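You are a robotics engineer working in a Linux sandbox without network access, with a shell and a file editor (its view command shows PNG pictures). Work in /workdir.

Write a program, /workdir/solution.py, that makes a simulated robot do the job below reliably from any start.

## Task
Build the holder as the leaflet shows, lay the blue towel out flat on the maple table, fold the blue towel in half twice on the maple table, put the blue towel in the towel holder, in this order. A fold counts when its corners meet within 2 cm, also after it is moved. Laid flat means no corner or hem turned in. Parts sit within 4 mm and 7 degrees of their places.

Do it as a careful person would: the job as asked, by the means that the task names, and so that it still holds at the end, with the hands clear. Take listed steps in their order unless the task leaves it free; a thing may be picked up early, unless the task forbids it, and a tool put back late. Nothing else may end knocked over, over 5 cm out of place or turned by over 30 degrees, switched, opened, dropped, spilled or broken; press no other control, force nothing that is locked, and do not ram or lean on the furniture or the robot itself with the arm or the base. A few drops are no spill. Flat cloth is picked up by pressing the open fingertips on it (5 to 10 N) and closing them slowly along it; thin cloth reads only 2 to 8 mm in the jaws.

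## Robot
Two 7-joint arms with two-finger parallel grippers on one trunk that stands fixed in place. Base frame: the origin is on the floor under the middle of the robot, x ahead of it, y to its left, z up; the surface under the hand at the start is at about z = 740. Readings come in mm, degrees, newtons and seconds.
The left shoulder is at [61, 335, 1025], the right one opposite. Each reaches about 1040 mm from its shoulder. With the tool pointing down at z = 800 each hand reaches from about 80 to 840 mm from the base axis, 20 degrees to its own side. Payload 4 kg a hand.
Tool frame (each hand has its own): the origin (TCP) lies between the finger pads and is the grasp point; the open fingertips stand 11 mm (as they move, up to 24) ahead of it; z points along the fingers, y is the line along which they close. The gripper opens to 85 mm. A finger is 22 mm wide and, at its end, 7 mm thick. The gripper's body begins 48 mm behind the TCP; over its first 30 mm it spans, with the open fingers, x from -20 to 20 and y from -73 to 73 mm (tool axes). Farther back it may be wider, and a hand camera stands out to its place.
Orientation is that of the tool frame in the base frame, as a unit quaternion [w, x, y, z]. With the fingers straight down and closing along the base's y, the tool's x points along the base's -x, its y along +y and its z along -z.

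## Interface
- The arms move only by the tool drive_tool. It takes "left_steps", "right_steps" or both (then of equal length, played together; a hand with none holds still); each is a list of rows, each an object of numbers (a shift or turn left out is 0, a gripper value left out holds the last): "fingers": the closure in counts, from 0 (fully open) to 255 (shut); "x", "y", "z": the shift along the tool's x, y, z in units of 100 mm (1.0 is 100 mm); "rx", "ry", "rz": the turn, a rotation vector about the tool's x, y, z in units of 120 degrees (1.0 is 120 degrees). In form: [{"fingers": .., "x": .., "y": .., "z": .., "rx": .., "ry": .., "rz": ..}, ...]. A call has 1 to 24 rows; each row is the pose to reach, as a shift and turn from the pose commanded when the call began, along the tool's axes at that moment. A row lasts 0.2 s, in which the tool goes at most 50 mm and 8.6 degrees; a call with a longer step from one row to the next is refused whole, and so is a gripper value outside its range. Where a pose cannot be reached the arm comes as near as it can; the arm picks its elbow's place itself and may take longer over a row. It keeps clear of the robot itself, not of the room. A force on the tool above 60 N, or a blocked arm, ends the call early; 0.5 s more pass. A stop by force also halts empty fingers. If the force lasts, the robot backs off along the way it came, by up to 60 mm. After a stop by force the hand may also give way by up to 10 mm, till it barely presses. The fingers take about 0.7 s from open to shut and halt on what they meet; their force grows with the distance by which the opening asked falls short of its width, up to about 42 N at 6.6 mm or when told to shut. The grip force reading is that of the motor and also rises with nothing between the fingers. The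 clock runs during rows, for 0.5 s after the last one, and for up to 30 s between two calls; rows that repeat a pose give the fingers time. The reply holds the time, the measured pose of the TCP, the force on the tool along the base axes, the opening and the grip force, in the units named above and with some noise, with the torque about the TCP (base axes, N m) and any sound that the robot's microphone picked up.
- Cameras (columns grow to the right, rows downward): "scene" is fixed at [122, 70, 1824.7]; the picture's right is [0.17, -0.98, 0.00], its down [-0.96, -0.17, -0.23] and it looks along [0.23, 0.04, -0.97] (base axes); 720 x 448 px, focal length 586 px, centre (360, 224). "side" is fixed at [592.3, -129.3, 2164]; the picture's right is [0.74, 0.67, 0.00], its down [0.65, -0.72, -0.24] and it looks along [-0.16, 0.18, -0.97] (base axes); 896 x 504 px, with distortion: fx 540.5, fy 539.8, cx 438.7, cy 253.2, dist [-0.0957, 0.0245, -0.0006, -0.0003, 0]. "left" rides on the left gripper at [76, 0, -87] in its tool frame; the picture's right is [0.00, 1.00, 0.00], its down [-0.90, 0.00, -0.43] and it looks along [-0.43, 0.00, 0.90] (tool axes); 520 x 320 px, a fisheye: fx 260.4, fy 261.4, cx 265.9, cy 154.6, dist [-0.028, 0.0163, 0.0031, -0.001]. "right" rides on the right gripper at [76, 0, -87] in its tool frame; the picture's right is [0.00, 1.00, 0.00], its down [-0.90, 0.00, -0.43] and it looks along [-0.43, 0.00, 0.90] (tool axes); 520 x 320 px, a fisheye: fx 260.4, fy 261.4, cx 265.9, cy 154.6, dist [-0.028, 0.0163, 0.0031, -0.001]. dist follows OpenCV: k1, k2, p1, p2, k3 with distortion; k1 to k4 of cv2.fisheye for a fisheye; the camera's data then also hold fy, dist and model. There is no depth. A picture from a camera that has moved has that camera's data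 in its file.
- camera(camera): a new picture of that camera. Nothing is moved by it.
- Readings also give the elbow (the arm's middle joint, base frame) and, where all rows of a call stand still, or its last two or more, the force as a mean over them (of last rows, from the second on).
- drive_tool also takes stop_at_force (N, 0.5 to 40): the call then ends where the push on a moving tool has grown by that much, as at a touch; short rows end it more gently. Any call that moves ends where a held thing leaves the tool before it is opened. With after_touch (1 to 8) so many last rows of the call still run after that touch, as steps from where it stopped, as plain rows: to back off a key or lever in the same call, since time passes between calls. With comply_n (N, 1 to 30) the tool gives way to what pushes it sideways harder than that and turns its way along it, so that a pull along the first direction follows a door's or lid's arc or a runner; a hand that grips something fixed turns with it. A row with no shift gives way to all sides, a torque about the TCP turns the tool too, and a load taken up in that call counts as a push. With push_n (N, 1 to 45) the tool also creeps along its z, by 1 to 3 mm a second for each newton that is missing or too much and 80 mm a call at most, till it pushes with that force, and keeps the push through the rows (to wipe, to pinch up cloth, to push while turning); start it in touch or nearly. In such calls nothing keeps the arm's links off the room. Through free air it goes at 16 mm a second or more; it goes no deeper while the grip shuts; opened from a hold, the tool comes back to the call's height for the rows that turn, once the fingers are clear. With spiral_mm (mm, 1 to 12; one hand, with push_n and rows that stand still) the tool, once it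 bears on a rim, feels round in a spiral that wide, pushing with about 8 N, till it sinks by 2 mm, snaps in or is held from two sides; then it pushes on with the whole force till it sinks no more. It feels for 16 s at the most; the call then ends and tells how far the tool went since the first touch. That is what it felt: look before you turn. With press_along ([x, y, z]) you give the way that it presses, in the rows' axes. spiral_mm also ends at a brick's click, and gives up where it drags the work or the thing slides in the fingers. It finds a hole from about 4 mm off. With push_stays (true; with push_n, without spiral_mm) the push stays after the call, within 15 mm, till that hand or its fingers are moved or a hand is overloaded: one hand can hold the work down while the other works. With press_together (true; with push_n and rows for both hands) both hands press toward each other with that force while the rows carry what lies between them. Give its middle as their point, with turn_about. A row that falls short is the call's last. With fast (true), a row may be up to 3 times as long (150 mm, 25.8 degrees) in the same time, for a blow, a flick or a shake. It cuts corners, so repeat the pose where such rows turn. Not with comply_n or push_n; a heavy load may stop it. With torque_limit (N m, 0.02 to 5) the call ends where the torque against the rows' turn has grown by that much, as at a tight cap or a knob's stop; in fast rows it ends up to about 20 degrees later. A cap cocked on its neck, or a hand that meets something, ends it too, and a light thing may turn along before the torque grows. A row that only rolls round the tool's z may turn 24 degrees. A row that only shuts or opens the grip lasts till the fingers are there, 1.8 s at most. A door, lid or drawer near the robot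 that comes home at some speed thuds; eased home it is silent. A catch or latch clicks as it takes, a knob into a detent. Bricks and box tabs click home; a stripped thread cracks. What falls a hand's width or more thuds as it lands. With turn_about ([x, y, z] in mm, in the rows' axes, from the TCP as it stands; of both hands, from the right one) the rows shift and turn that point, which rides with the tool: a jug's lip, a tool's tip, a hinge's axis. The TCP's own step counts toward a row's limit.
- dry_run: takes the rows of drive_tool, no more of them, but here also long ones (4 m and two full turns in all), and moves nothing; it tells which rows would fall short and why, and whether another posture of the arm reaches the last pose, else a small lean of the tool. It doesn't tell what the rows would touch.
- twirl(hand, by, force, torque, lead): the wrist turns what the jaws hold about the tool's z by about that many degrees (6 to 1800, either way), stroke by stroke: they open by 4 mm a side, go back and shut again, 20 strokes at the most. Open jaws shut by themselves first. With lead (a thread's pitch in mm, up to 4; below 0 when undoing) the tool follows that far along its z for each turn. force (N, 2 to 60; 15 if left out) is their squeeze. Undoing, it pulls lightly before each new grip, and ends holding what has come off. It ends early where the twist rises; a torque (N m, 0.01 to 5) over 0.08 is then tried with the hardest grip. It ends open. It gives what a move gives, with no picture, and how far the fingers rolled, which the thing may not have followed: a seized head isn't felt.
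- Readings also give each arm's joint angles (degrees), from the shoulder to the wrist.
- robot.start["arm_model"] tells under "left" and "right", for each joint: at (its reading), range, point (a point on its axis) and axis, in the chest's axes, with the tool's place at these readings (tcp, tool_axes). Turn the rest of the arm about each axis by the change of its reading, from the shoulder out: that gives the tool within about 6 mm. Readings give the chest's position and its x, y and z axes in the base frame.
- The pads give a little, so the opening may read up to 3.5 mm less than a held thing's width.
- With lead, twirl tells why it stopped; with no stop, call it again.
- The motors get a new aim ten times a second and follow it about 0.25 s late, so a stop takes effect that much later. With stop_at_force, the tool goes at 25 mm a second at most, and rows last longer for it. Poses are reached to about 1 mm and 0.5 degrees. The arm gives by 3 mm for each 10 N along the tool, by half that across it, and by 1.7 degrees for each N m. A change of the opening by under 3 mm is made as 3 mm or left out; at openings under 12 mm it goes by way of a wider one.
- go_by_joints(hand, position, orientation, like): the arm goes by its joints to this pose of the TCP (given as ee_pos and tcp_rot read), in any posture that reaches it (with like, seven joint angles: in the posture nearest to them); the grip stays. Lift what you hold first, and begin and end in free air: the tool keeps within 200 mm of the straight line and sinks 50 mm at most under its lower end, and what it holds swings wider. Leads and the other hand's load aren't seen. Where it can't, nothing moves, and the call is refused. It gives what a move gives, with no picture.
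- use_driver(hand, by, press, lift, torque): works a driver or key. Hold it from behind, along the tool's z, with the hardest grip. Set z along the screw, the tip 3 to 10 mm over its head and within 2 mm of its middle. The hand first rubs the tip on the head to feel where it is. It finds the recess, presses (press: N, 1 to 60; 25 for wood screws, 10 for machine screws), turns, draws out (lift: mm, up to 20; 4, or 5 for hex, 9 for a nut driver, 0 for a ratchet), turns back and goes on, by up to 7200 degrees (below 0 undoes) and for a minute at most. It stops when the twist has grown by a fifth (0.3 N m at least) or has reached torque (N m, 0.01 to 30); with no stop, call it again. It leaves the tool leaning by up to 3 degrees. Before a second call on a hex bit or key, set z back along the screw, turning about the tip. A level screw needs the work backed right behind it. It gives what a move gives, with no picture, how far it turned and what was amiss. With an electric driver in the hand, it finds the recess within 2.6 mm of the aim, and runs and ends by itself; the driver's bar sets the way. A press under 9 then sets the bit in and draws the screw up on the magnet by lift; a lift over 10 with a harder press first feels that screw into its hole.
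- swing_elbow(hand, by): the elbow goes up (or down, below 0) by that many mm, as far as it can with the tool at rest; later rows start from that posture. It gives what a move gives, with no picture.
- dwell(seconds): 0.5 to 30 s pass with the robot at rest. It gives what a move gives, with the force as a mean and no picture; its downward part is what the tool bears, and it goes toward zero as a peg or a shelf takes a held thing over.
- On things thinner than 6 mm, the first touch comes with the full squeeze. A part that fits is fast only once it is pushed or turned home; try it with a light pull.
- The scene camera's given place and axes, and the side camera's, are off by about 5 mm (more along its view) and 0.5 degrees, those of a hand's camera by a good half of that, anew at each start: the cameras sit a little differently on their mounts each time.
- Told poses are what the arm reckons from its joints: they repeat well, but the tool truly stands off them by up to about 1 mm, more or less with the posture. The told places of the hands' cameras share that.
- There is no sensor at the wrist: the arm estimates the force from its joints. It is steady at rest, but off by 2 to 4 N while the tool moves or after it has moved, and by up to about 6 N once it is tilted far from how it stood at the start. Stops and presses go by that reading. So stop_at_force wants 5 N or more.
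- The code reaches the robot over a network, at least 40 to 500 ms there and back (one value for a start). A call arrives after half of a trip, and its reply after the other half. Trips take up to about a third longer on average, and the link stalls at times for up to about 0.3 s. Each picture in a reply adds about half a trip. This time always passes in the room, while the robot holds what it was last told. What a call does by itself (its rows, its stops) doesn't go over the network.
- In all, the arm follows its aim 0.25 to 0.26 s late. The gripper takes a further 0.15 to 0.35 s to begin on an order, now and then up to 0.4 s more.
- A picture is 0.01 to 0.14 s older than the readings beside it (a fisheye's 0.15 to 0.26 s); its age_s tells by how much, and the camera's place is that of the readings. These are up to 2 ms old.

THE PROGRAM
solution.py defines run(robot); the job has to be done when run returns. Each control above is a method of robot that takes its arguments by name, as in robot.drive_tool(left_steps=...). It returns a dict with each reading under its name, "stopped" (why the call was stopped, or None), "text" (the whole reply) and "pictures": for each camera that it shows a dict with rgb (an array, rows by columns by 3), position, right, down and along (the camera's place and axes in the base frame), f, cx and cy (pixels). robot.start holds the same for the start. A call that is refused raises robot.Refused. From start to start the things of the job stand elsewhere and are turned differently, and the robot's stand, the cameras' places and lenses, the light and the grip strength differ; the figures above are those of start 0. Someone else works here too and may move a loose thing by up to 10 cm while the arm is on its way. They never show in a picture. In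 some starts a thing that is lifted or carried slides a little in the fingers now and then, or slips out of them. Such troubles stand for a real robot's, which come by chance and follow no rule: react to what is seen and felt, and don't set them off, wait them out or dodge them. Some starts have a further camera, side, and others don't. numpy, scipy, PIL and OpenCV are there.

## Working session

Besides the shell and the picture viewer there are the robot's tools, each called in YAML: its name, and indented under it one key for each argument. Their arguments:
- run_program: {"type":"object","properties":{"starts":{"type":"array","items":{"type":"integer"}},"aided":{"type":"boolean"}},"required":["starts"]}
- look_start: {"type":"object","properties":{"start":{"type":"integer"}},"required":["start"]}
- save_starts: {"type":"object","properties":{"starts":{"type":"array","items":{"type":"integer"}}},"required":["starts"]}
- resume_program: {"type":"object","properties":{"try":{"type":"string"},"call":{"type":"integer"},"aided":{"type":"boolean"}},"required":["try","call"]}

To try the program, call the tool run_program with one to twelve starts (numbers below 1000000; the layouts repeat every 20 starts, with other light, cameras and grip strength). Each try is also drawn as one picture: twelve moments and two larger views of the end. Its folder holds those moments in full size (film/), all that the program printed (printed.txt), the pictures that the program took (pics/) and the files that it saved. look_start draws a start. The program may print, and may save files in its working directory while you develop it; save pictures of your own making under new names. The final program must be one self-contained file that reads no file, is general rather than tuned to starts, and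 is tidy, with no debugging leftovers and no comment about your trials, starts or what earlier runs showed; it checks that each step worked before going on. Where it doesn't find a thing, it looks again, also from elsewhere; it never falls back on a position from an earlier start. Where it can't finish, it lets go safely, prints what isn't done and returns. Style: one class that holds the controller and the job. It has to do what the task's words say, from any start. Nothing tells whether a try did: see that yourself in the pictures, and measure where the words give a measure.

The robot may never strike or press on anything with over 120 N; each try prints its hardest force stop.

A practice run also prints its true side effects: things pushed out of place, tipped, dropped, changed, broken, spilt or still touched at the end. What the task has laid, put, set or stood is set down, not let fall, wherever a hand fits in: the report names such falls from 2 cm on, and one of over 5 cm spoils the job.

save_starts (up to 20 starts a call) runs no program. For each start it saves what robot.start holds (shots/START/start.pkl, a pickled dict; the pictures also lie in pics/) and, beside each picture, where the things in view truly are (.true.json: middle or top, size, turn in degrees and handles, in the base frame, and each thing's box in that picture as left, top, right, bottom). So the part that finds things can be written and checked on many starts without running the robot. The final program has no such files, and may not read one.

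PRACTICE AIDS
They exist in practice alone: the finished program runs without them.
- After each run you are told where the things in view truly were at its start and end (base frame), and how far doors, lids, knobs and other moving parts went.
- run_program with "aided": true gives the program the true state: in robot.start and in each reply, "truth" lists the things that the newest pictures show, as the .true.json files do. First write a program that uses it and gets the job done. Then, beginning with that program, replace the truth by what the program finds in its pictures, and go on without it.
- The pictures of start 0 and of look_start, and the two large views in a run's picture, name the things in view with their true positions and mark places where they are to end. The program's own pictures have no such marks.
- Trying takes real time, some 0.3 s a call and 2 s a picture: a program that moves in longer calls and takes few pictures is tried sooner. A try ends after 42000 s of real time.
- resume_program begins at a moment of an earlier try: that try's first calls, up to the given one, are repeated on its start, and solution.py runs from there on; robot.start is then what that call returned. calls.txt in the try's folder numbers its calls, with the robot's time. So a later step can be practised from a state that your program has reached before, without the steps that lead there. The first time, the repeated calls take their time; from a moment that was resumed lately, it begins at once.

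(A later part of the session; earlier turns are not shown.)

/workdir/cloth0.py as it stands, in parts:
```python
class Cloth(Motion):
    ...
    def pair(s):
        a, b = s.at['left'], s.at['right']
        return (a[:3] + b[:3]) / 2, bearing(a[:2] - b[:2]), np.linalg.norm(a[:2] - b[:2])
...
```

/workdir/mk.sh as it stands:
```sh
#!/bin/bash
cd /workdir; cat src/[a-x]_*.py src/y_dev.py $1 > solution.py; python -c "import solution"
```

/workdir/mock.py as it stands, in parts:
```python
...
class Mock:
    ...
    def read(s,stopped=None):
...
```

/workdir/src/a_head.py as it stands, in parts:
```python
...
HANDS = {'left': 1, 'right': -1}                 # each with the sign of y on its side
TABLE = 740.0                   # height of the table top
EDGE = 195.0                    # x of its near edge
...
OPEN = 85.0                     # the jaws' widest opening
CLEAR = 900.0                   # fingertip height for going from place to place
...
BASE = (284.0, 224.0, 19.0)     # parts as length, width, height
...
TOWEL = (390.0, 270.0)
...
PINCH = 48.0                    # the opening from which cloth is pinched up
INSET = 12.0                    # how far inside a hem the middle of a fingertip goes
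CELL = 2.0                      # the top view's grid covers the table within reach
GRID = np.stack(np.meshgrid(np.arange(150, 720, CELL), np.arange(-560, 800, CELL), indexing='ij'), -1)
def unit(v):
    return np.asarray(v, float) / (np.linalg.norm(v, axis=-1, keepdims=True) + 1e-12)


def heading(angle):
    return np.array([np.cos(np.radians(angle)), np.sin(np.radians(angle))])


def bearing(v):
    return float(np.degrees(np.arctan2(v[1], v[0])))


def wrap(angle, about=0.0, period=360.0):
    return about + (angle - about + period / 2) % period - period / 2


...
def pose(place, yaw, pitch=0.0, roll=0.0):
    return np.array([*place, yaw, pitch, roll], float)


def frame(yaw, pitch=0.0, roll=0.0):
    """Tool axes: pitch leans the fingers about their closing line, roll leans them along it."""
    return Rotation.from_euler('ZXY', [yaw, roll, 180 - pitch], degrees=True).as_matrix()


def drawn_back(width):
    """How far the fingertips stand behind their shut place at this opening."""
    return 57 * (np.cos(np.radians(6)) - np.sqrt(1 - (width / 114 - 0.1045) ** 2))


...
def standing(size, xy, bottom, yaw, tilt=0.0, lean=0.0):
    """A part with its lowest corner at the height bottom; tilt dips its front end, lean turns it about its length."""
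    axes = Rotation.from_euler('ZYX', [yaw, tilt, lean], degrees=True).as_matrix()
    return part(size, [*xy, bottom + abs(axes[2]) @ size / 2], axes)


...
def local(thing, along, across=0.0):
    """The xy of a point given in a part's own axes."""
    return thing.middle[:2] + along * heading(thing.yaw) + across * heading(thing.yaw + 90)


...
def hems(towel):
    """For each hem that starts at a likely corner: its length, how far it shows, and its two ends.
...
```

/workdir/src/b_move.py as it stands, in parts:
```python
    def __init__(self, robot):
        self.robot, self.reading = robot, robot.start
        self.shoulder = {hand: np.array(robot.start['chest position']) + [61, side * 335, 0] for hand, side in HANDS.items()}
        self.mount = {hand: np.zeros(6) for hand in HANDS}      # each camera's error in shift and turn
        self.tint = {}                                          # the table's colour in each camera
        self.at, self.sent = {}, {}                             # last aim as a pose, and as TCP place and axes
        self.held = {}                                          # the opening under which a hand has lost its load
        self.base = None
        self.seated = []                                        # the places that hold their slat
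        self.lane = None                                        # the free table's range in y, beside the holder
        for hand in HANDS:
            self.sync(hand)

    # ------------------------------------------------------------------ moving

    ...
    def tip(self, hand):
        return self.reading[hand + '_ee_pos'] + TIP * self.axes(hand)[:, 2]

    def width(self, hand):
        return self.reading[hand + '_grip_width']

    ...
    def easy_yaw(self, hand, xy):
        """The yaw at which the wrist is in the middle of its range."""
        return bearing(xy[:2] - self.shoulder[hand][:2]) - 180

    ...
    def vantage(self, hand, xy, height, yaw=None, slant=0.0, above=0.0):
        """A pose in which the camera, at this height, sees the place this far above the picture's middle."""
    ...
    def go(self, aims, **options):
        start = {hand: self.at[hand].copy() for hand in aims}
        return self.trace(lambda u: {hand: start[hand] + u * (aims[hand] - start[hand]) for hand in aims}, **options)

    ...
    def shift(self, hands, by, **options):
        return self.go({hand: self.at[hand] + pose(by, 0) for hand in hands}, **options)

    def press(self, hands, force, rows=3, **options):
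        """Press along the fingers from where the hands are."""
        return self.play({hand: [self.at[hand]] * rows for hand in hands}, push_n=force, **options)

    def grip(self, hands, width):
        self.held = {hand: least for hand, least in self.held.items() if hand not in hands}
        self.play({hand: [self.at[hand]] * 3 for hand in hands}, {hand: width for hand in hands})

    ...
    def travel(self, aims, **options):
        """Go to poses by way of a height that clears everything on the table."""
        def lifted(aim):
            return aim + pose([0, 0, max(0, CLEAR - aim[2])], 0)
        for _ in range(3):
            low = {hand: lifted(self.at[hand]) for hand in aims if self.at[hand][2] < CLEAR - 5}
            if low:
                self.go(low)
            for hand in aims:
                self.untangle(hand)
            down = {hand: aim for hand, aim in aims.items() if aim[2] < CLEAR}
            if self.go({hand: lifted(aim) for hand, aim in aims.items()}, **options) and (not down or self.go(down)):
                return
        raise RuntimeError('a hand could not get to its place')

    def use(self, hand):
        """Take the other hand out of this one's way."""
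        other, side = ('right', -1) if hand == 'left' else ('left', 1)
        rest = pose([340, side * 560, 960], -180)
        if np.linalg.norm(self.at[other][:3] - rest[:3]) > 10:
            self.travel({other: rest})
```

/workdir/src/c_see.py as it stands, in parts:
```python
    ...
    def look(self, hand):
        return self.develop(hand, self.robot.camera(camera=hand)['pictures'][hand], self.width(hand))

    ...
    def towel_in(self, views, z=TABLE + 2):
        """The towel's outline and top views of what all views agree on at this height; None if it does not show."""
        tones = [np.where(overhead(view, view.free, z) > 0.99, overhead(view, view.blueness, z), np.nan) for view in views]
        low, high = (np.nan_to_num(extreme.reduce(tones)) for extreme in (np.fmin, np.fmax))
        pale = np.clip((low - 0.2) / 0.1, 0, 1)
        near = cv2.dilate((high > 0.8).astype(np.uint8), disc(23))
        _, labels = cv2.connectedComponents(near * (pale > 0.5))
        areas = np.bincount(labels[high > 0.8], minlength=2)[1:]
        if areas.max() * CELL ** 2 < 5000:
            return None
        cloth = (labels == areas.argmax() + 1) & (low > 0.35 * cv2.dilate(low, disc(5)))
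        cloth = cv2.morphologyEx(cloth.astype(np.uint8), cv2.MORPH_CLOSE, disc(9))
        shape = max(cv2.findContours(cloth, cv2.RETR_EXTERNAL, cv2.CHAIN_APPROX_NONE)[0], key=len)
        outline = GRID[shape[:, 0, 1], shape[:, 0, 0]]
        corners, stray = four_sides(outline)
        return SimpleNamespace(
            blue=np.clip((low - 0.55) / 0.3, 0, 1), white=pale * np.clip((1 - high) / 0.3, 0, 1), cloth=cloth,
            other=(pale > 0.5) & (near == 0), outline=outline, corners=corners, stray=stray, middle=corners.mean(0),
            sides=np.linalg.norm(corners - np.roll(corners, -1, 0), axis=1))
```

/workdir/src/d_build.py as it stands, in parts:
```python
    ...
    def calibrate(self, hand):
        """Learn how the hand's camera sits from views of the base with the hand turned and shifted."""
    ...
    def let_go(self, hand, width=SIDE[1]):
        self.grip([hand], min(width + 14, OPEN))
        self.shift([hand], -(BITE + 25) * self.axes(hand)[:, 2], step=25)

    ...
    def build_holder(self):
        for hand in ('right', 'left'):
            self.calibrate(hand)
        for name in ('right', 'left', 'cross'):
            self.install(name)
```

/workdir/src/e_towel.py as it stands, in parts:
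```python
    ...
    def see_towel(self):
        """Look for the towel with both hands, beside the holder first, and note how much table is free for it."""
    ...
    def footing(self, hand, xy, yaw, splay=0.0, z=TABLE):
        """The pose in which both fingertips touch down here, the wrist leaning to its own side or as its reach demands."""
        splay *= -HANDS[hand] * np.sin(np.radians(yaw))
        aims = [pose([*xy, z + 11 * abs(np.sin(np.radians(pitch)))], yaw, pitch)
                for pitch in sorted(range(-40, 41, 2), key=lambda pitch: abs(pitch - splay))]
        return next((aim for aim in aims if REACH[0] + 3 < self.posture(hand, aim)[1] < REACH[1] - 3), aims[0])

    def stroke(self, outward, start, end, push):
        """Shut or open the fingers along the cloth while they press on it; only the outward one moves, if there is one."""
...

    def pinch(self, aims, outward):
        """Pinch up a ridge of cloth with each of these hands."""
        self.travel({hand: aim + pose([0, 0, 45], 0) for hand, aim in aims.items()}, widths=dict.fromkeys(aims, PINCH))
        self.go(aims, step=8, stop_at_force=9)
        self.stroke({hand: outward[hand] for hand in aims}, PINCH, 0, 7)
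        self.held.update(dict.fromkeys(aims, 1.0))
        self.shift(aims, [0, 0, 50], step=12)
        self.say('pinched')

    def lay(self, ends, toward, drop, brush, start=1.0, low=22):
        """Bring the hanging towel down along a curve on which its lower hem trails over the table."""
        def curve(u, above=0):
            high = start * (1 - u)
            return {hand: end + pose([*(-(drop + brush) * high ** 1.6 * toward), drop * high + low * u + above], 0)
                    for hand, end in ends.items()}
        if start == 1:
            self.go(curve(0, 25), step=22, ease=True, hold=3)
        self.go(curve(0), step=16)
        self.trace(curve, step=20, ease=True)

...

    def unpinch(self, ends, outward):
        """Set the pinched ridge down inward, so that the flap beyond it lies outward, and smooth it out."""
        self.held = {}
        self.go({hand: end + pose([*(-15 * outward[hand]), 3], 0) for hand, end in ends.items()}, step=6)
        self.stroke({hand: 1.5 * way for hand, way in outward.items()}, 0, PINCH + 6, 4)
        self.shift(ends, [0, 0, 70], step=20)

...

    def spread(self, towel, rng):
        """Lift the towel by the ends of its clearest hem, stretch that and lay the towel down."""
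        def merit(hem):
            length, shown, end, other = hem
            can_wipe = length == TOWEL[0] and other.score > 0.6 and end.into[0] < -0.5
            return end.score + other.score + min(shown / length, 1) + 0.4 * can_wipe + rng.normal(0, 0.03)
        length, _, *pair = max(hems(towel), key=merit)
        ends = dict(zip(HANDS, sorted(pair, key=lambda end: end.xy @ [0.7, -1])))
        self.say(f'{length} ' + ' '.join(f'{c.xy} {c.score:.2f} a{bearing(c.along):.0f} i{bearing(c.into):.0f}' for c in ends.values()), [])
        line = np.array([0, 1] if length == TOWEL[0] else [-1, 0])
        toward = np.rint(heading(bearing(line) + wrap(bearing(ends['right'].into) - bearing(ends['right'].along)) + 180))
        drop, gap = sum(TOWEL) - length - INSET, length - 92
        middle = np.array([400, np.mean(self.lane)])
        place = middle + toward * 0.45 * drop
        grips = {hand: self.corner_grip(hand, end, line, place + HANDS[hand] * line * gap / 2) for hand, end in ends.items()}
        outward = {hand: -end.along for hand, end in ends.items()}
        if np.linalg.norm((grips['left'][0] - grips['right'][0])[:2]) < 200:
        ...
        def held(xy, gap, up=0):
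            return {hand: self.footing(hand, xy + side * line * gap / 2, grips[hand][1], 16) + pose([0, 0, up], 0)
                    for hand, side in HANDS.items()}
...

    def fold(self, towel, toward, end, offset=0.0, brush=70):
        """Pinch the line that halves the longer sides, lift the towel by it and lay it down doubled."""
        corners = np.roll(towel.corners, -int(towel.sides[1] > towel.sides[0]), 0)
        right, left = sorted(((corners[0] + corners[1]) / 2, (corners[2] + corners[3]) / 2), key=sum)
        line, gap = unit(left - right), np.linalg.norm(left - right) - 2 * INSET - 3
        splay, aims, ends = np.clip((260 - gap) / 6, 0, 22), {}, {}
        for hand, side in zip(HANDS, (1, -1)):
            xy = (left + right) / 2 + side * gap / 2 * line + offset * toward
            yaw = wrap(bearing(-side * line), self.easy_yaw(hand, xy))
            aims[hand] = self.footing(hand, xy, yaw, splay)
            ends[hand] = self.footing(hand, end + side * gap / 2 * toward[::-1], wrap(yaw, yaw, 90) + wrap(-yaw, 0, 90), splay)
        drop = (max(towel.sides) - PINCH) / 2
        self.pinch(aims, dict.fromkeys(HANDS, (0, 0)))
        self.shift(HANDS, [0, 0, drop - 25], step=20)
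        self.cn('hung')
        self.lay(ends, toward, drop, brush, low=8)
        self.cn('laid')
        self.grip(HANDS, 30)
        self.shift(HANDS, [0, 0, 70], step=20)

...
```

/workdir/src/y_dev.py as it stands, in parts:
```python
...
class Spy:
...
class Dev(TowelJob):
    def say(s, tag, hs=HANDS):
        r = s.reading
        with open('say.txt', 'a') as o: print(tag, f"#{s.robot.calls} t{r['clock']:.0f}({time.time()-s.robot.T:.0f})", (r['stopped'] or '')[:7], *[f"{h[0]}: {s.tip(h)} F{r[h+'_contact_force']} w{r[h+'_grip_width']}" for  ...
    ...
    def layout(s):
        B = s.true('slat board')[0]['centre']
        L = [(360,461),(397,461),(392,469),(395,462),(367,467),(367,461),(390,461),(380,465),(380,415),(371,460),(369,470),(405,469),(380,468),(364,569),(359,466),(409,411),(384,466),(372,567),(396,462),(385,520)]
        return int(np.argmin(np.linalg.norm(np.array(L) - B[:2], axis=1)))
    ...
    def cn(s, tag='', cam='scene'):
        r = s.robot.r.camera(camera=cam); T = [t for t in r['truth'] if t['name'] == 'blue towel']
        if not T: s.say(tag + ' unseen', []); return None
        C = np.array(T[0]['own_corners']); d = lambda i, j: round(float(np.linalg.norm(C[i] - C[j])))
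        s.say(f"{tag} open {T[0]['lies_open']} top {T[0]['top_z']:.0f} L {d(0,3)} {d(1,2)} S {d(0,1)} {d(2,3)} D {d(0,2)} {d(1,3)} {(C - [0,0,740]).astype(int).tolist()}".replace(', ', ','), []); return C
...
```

View /workdir/v/a.png

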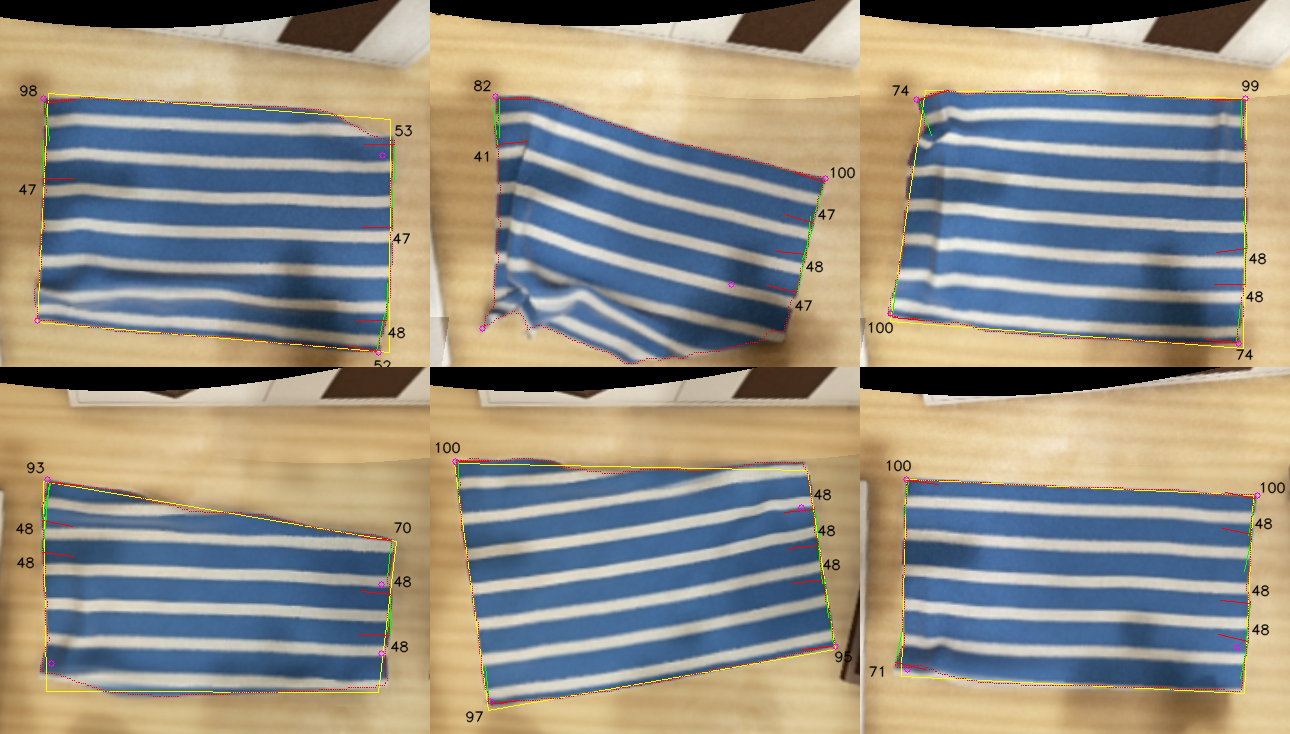

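```bash
cd /workdir; cp -r src old/src_046; python - <<'E'
import re
def sub(f,a,b):
    s=open(f).read(); assert s.count(a)==1,(f,a,s.count(a)); open(f,'w').write(s.replace(a,b))
B='src/b_move.py'; T='src/e_towel.py'; C='src/c_see.py'
sub(B,"""                    self.held = {}
                    raise InterruptedError""","""                    del self.held[hand]
                    raise InterruptedError""")
sub(B,"""        raise RuntimeError('a hand could not get to its place')
""","""        if any(np.linalg.norm(self.at[hand][:3] - aim[:3]) > 80 for hand, aim in aims.items()):
            raise RuntimeError('a hand could not get to its place')
""")
s=open(B).read()+'''
    def set_down(self):
        """Lower whatever is still held, over the free table if that is known, and let go."""
        hands, self.held = list(self.held), {}
        if hands:
            xy = np.mean([self.at[hand][:2] for hand in hands], 0)
            if self.lane:
                self.shift(hands, [*(np.clip(xy, (330, self.lane[0] + 60), (520, self.lane[1] - 50)) - xy), 0])
            self.shift(hands, [0, 0, TABLE + 5 - min(self.at[hand][2] for hand in hands)], step=10, stop_at_force=9)
        for hand in HANDS:
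            if self.at[hand][2] < CLEAR or hand in hands:
                self.let_go(hand, self.width(hand))
'''
open(B,'w').write(s)
sub('src/d_build.py',"""                for hand in HANDS:
                    if self.at[hand][2] < CLEAR:
                        self.let_go(hand)
""","""                self.set_down()
""")
sub(C,"middle=corners.mean(0),","middle=GRID[cloth > 0].mean(0),")
s=open(T).read()
a=s.index('    def pinch('); b=s.index('    def lay(')
s=s[:a]+'''    def touch(self, aims, width):
        """Set the fingertips down at this opening."""
        self.travel({hand: aim + pose([0, 0, 45], 0) for hand, aim in aims.items()}, widths=dict.fromkeys(aims, width))
        self.go(aims, step=8, stop_at_force=9)

    def pinch(self, aims, outward, width=PINCH, least=1.0):
        """Pinch up a ridge of cloth with each of these hands; one that reads too thin is smoothed out again."""
        outward = {hand: outward[hand] for hand in aims}
        self.touch(aims, width)
        self.stroke(outward, width, 0, 7)
        self.say('closed')
        self.shift(aims, [0, 0, 40], step=10)
        self.say('pinched')
        if min(map(self.width, aims)) < least:
            self.shift(aims, [0, 0, -38], step=10)
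            self.stroke(outward, 0, width, 5)
            raise InterruptedError(self.tip(next(iter(aims)))[:2])
        self.held.update(dict.fromkeys(aims, 1.0))

'''+s[b:]
s=s.replace("def unpinch(self, ends, outward):","def unpinch(self, ends, outward, width=PINCH + 6):").replace("0, PINCH + 6, 4)","0, width, 4)")
a=s.index('    def spread('); b=s.index("        self.say(f'{length} '")
s=s[:a]+'''    def clearest_hem(self, towel, rng):
        """The length of the hem to lift the towel by, its end for each hand, and whether it is a far hem with open corners."""
        choices = []
        for length, shown, *pair in hems(towel):
            ends = dict(zip(HANDS, sorted(pair, key=lambda end: end.xy @ [0.7, -1])))
            scores = [end.score for end in pair]
            far = length == TOWEL[0] and pair[0].into[0] < -0.5
            beyond = any(np.linalg.norm(end.xy - self.shoulder[hand][:2]) > 860 for hand, end in ends.items())
            merit = sum(scores) + min(shown / length, 1) + 0.4 * (far and scores[1] > 0.6) - beyond + rng.normal(0, 0.03)
            choices.append((merit, length, ends, far and min(scores) > 0.85))
        return max(choices, key=lambda choice: choice[0])[1:]

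    def spread(self, length, ends):
        """Lift the towel by the ends of a hem, stretch that and lay the towel down."""
'''+s[b:]
a=s.index('    def fold(')
s=s[:a]+'''    def unroll(self, towel):
        """Drag the towel toward the robot under the fingertips, which rolls out what is tucked under its far side."""
        ends = {hand: self.footing(hand, (max(towel.middle[0] - 150, EDGE + 25), towel.middle[1] + side * 115), -180)
                for hand, side in HANDS.items()}
        self.touch({hand: end + pose([140, 0, 0], 0) for hand, end in ends.items()}, 0)
        self.press(HANDS, 6)
        self.shift(HANDS, [-140, 0, 0], step=10, push_n=6)
        self.say('dragged')
        self.shift(HANDS, [0, 0, 70], step=20)

    def measures(self, towel, length, width):
        """Whether the towel lies as an oblong of this size."""
        sides = np.roll(towel.sides, -int(towel.sides[1] > towel.sides[0]))
        return towel.stray < 11 and np.all(abs(sides - [length, width, length, width]) < 14)

    def flatten(self):
        """Spread the towel till it lies flat. Gives it as seen then."""
        rng, dragged = np.random.default_rng(0), False
        for _ in range(self.moves):
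            towel = self.see_towel()
            if self.measures(towel, *TOWEL):
                return towel
            length, ends, ready = self.clearest_hem(towel, rng)
            dragged = not (dragged or ready) and towel.cloth.sum() * CELL ** 2 > 0.62 * np.prod(TOWEL)
            try:
                self.unroll(towel) if dragged else self.spread(length, ends)
            except InterruptedError:
                self.say('SLIPPED')
                self.set_down()
        raise RuntimeError('the towel did not come to lie flat')

    def fold(self, towel, toward, end, width, least, offset=0.0):
        """Pinch the line that halves the longer sides, lift the towel by it and lay it down doubled."""
        corners = np.roll(towel.corners, -int(towel.sides[1] > towel.sides[0]), 0)
        right, left = sorted(((corners[0] + corners[1]) / 2, (corners[2] + corners[3]) / 2), key=sum)
        square = wrap(bearing(corners[1] - corners[0] + corners[2] - corners[3]) + 90, bearing(left - right), 180)
        line, gap = unit(unit(left - right) + heading(square)), np.linalg.norm(left - right) - 2 * INSET - 3
        splay, aims, ends = np.clip((260 - gap) / 6, 0, 22), {}, {}
        for hand, side in HANDS.items():
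            xy = (left + right) / 2 + side * gap / 2 * line + offset * toward
            yaw = wrap(bearing(-side * line), self.easy_yaw(hand, xy))
            aims[hand] = self.footing(hand, xy, yaw, splay)
            ends[hand] = self.footing(hand, end + side * gap / 2 * toward[::-1], wrap(yaw, yaw, 90) + wrap(-yaw, 0, 90), splay)
        drop = (max(towel.sides) - width) / 2
        self.pinch(aims, dict.fromkeys(HANDS, (0, 0)), width, least)
        self.shift(HANDS, [0, 0, drop - 15], step=20)
        self.cn('hung')
        self.lay(ends, toward, drop, 70, low=8)
        self.say('low')
        self.grip(HANDS, 30)
        self.shift(HANDS, [0, 0, 70], step=20)

    def stow(self, towel, outward, width, inset, roll):
        """Pinch all layers at one end of the folded towel and lay it into the holder from the open end."""
        hand, toward, drop = 'right', heading(self.base.yaw), TOWEL[0] / 2 - width - inset
        edge = max((towel.corners + np.roll(towel.corners, -1, 0)) / 2, key=lambda middle: middle @ outward)
        outward = unit(edge - towel.middle)
        xy, place = edge - (width / 2 + inset) * outward, local(self.base, drop - 128)
        turn = wrap(self.base.yaw - bearing(outward))
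        yaw = wrap(self.base.yaw + 90, (self.easy_yaw(hand, place) + self.easy_yaw(hand, xy) + turn) / 2, 180)
        end = self.footing(hand, place, yaw, z=TABLE + BASE[2] + 3)
        aim = self.footing(hand, xy, yaw - turn)
        aim[5] = -roll * outward @ heading(aim[3] + 90)
        self.use(hand)
        self.pinch({hand: aim}, {hand: outward}, width)
        self.shift([hand], [0, 0, drop + 65], step=20)
        self.cn('hung'); self.say('w', [hand])
        self.go({hand: end + pose([*(-85 * toward), drop + 85], 0)}, step=22, ease=True)
        self.cn('over'); self.say('w', [hand])
        self.lay({hand: end}, toward, drop, 45)
        self.cn('laid'); self.say('w', [hand])
        self.held = {}
        self.go({hand: end + pose([0, 0, 3], 0)}, step=6)
        self.stroke({hand: toward}, 0, min(width, 70), 4)
        self.shift([hand], [0, 0, 90], step=20)
'''
open(T,'w').write(s)
E
cat > e33.py <<'E'
def run(robot):
    J = Dev(Spy(robot)); k = J.layout(); J.say(f'layout {k}', []); J.moves = 6
    try:
        try: J.build_holder(); J.say('BUILT', [])
        except RuntimeError as e: J.say(f'FAILED {e!r}'); J.set_down()
        finally: open('mount.txt', 'w').write(repr({h: m.tolist() for h, m in J.mount.items()}))
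        t = J.flatten(); J.say('FLAT', [])
        J.fold(t, np.array([0, 1.]), np.array([t.middle[0], J.lane[0] + 290]), PINCH, 1.0, -3); t = J.see_towel()
        for _ in range(2):
            try: J.fold(t, np.array([1., 0]), np.array([450, t.middle[1]]), 66, 3.0); break
            except InterruptedError: J.say('SLIPPED'); J.set_down(); t = J.see_towel()
        t = J.see_towel(); J.say('FOLDED', [])
        side, w, inset, roll = [(1, 84, 10, 0), (1, 70, -8, 3.5), (-1, 84, 10, 0), (1, 84, 10, 0), (1, 70, -8, 3.5), (-1, 70, -8, 3.5)][k % 6]
        J.say(f'VARIANT {side} {w} {inset}', [])
        J.stow(t, np.array([0, side]), w, inset, roll)
        J.travel({'right': J.vantage('right', J.base.middle[:2], 1100, -180)}, widths={'right': OPEN}, hold=1); J.towel_in([J.look('right')], 765)
    except (RuntimeError, InterruptedError) as e: J.say(f'FAILED {e!r}'); print('FAILED', e)
E
./mk.sh e33.py; cat mock.py | head -70
```

```text
"""Kinematic stand-in for smoke tests: python mock.py layout [layout...]"""
import sys,os,pickle,json,glob,numpy as np,cv2,importlib.util,io,contextlib,traceback
from scipy.spatial.transform import Rotation as Ro
sp=importlib.util.spec_from_file_location('sol','/workdir/solution.py'); S=importlib.util.module_from_spec(sp); sp.loader.exec_module(S)
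class Mock:
    class Refused(Exception): pass
    def __init__(s,n):
        st=pickle.load(open(f'/workdir/shots/{n}/start.pkl','rb')); T={}
        for f in glob.glob(f'/workdir/shots/{n}/**/*.true.json',recursive=True):
            j=json.load(open(f))
            for t in (j if isinstance(j,list) else j['things']):
                if 'centre' in t: T[(t['name'],tuple(t['centre']))]=t
        s.T=list(T.values()); s.P={}
        for i,t in enumerate(s.T):
            sz={'towel holder':S.BASE,'side slat':S.SIDE,'cross slat':S.CROSS,'slat board':(290,140,12)}.get(t['name'])
            if sz: s.P[i]=S.standing(sz,t['centre'][:2],752 if sz[1]==10 else 740,t['yaw']+90)
            if t['name']=='towel holder': s.base=s.P[i]
        s.towel=S.standing((392,275,2),(390,[t for t in s.T if t['name']=='blue towel'][0]['centre'][1]),740,88)
        s.H={h:dict(p=np.array(st[h+'_ee_pos']),R=np.diag([-1.,1,-1]),w=85.,yaw=0.,held=None) for h in S.HANDS}
        for h in S.HANDS: s.H[h]['R']=S.frame(-180); s.H[h]['yaw']=-180.
        s.t=0; s.calls=0; s.pics=0; s.start=s.read(); s.start['truth']=s.truth()
    def truth(s):
        for i,p in s.P.items(): s.T[i]=dict(s.T[i],centre=p.middle.round().tolist(),yaw=p.yaw-90,tilt=0)
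        return s.T
    def read(s,stopped=None):
        r={'stopped':stopped,'text':'','clock':s.t,'chest position':[0,0,1025]}
        for h,H in s.H.items():
            sh=np.array([61,335 if h=='left' else -335,1025]); w=H['p']-309*H['R'][:,2]; q=S.bearing(w-sh)-180-H['yaw']
            far=np.linalg.norm(w-sh); lean=np.degrees(np.arccos((w-sh)[2]/far)-np.arccos(np.clip((421**2+far**2-314**2)/(842*far),-1,1)))
            if s.calls>3 and lean<3: print('   MOCK lean',h,round(lean),H['p'].round(),s.calls)
            if s.calls>3 and (abs(q)>178 or not 262<np.linalg.norm(w-sh)<712): print('   MOCK reach',h,round(q),round(np.linalg.norm(w-sh)),H['p'].round())
            r.update({h+'_ee_pos':H['p'].tolist(),h+'_tcp_rot':np.roll(Ro.from_matrix(H['R']).as_quat(),1).tolist(),h+'_grip_width':H['w'],h+'_contact_force':[0,0,0],h+'_elbow':sh.tolist(),h+'_joint angles':[0,20,0,0,0,0]+[q if h=='left' else -q]})
        return r
    def dwell(s,seconds): s.t+=seconds; return s.read()
    def drive_tool(s,stop_at_force=None,push_n=None,**k):
        stopped=None; s.calls+=1
        for h,H in s.H.items():
            rows=k.get(h+'_steps')
            if not rows: continue
            assert 1<=len(rows)<=24; p0,R0=H['p'].copy(),H['R'].copy()
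            for r in rows:
                p=p0+R0@np.array([r['x'],r['y'],r['z']])*100; R=R0@Ro.from_rotvec(np.array([r['rx'],r['ry'],r['rz']])*120,degrees=True).as_matrix()
                if np.linalg.norm(p-H['p'])>50.01*(3 if k.get('fast') else 1) or S.angle_between(R,H['R'])>8.61*(3 if k.get('fast') else 1): raise s.Refused(f'step {np.linalg.norm(p-H["p"])} {S.angle_between(R,H["R"])}')
                H['p'],H['R']=p,R; H['yaw']=S.wrap(Ro.from_matrix(R*[-1,1,-1]).as_euler('ZXY',degrees=True)[0],H['yaw']); tip=p+24*R[:,2]
                if 'fingers' in r:
                    H['w']=85*(1-r['fingers']/255)
                    if H['w']>11: H['held']=None
                    elif H['held'] is None:
                        for P in s.P.values():
                            if P.size[1]==10 and np.linalg.norm((P.middle-tip)[:2])<8 and tip[2]<815: H['held']=(P,tip[2]-P.middle[2]); H['rel']=R.T@P.axes
                    H['w']=10. if H['held'] else max(H['w'],2.5)
                if H['held']:
                    P,dz=H['held']; P.middle=tip-[0,0,dz]; P.axes=R@H['rel']; P.yaw=S.bearing(P.axes[:,0]); d=(P.middle-s.base.middle)@s.base.axes
                    if stop_at_force:
                        floor=(747 if np.hypot(d[0],abs(d[1])-98)<2 else 753 if abs(abs(d[1])-98)<2 else 759) if P.size==S.SIDE else (759 if np.hypot(d[0]-110,d[1])<2 else 783 if abs(d[0]-110)<2 else 807)
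                        e=floor-(P.middle[2]-P.size[2]/2)
                        if e>0: H['p'][2]+=e; P.middle[2]+=e; stopped='force'; break
            if push_n: H['p'][2]+=742-(H['p']+24*H['R'][:,2])[2]
        s.t+=0.2*max(len(k.get(h+'_steps',[])) for h in S.HANDS)+0.7
        return s.read(stopped)
    def camera(s,camera):
        s.pics+=1
        if camera not in s.H: return {'pictures':{camera:{}},'truth':s.truth()}
        H=s.H[camera]; R=H['R']; A=R@np.array([[0,1,0],[-0.9015,0,-0.4328],[-0.4328,0,0.9015]]).T; o=H['p']+R@[76,0,-87]
        x,y=np.meshgrid((np.arange(520)-260)/260,(np.arange(320)-160)/260); a=np.hypot(x,y)+1e-9; D=np.dstack([x/a*np.sin(a),y/a*np.sin(a),np.cos(a)])@A.T
        at=lambda z:o+D*((z-o[2])/np.minimum(D[...,2],-1e-3))[...,None]
        im=np.zeros((320,520,3))+[215,180,120]; G=at(742); m=S.inside(s.towel,G[...,:2]); im[m]=[60,110,170]
        im[m&(((G[...,:2]-s.towel.middle[:2])@S.heading(s.towel.yaw+90)+120)%39.5<13)]=[215,210,195]
        for P in sorted(s.P.values(),key=lambda P:(P.size[1]==10,-np.linalg.norm(P.middle-o))):
            im[S.hits(P,o,o+D)]=[225,220,205] if P.size[1]==140 else [80,50,32]; G=at(P.middle[2]+P.size[2]/2)[...,:2]
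```

```bash
cd /workdir; python - <<'E'
T='src/e_towel.py'; s=open(T).read()
a="""        self.go(aims, step=8, stop_at_force=9)

    def pinch"""
b="""        self.go({hand: aim + pose(drawn_back(width) * frame(*aim[3:])[:, 2], 0) for hand, aim in aims.items()},
                step=8, stop_at_force=9)

    def pinch"""
assert a in s; open(T,'w').write(s.replace(a,b))
E
cat > m2.py <<'E'
def run(robot):
    J = Dev(Spy(robot)); k = J.layout(); J.moves = 3; J.calibrate('right'); J.calibrate('left'); t = J.see_towel(); J.unroll(t)
    J.spread(*J.clearest_hem(t, np.random.default_rng(0))[:2]); J.held = {'left': 1}; J.set_down()
    try: J.fold(t, np.array([0, 1.]), np.array([t.middle[0], J.lane[0] + 290]), PINCH, 3.0, -3)
    except InterruptedError: J.set_down()
    robot.towel = standing((195, 135, 2), (400, t.middle[1]), 740, 90); t = J.see_towel()
    for side, w, inset, roll in [(1, 84, 10, 0), (1, 70, -8, 3.5), (-1, 70, -8, 3.5)]: J.stow(t, np.array([0, side]), w, inset, roll)
E
./mk.sh m2.py; timeout 250 python mock.py 13 2>&1 | tail -30 | cut -c1-200; ./mk.sh e33.py; timeout 280 python mock.py 9 2>&1 | tail -12 | cut -c1-200
```

```text
13 t 238 calls 112 pics 24    MOCK lean left 2 [ 196.  403. 1021.] 31
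9 t 338 calls 157 pics 42    MOCK lean right -2 [ 289. -219.  972.] 148    MOCK lean right -3 [ 228. -225.  912.] 149    MOCK lean right 2 [ 228. -225.  887.] 150
```

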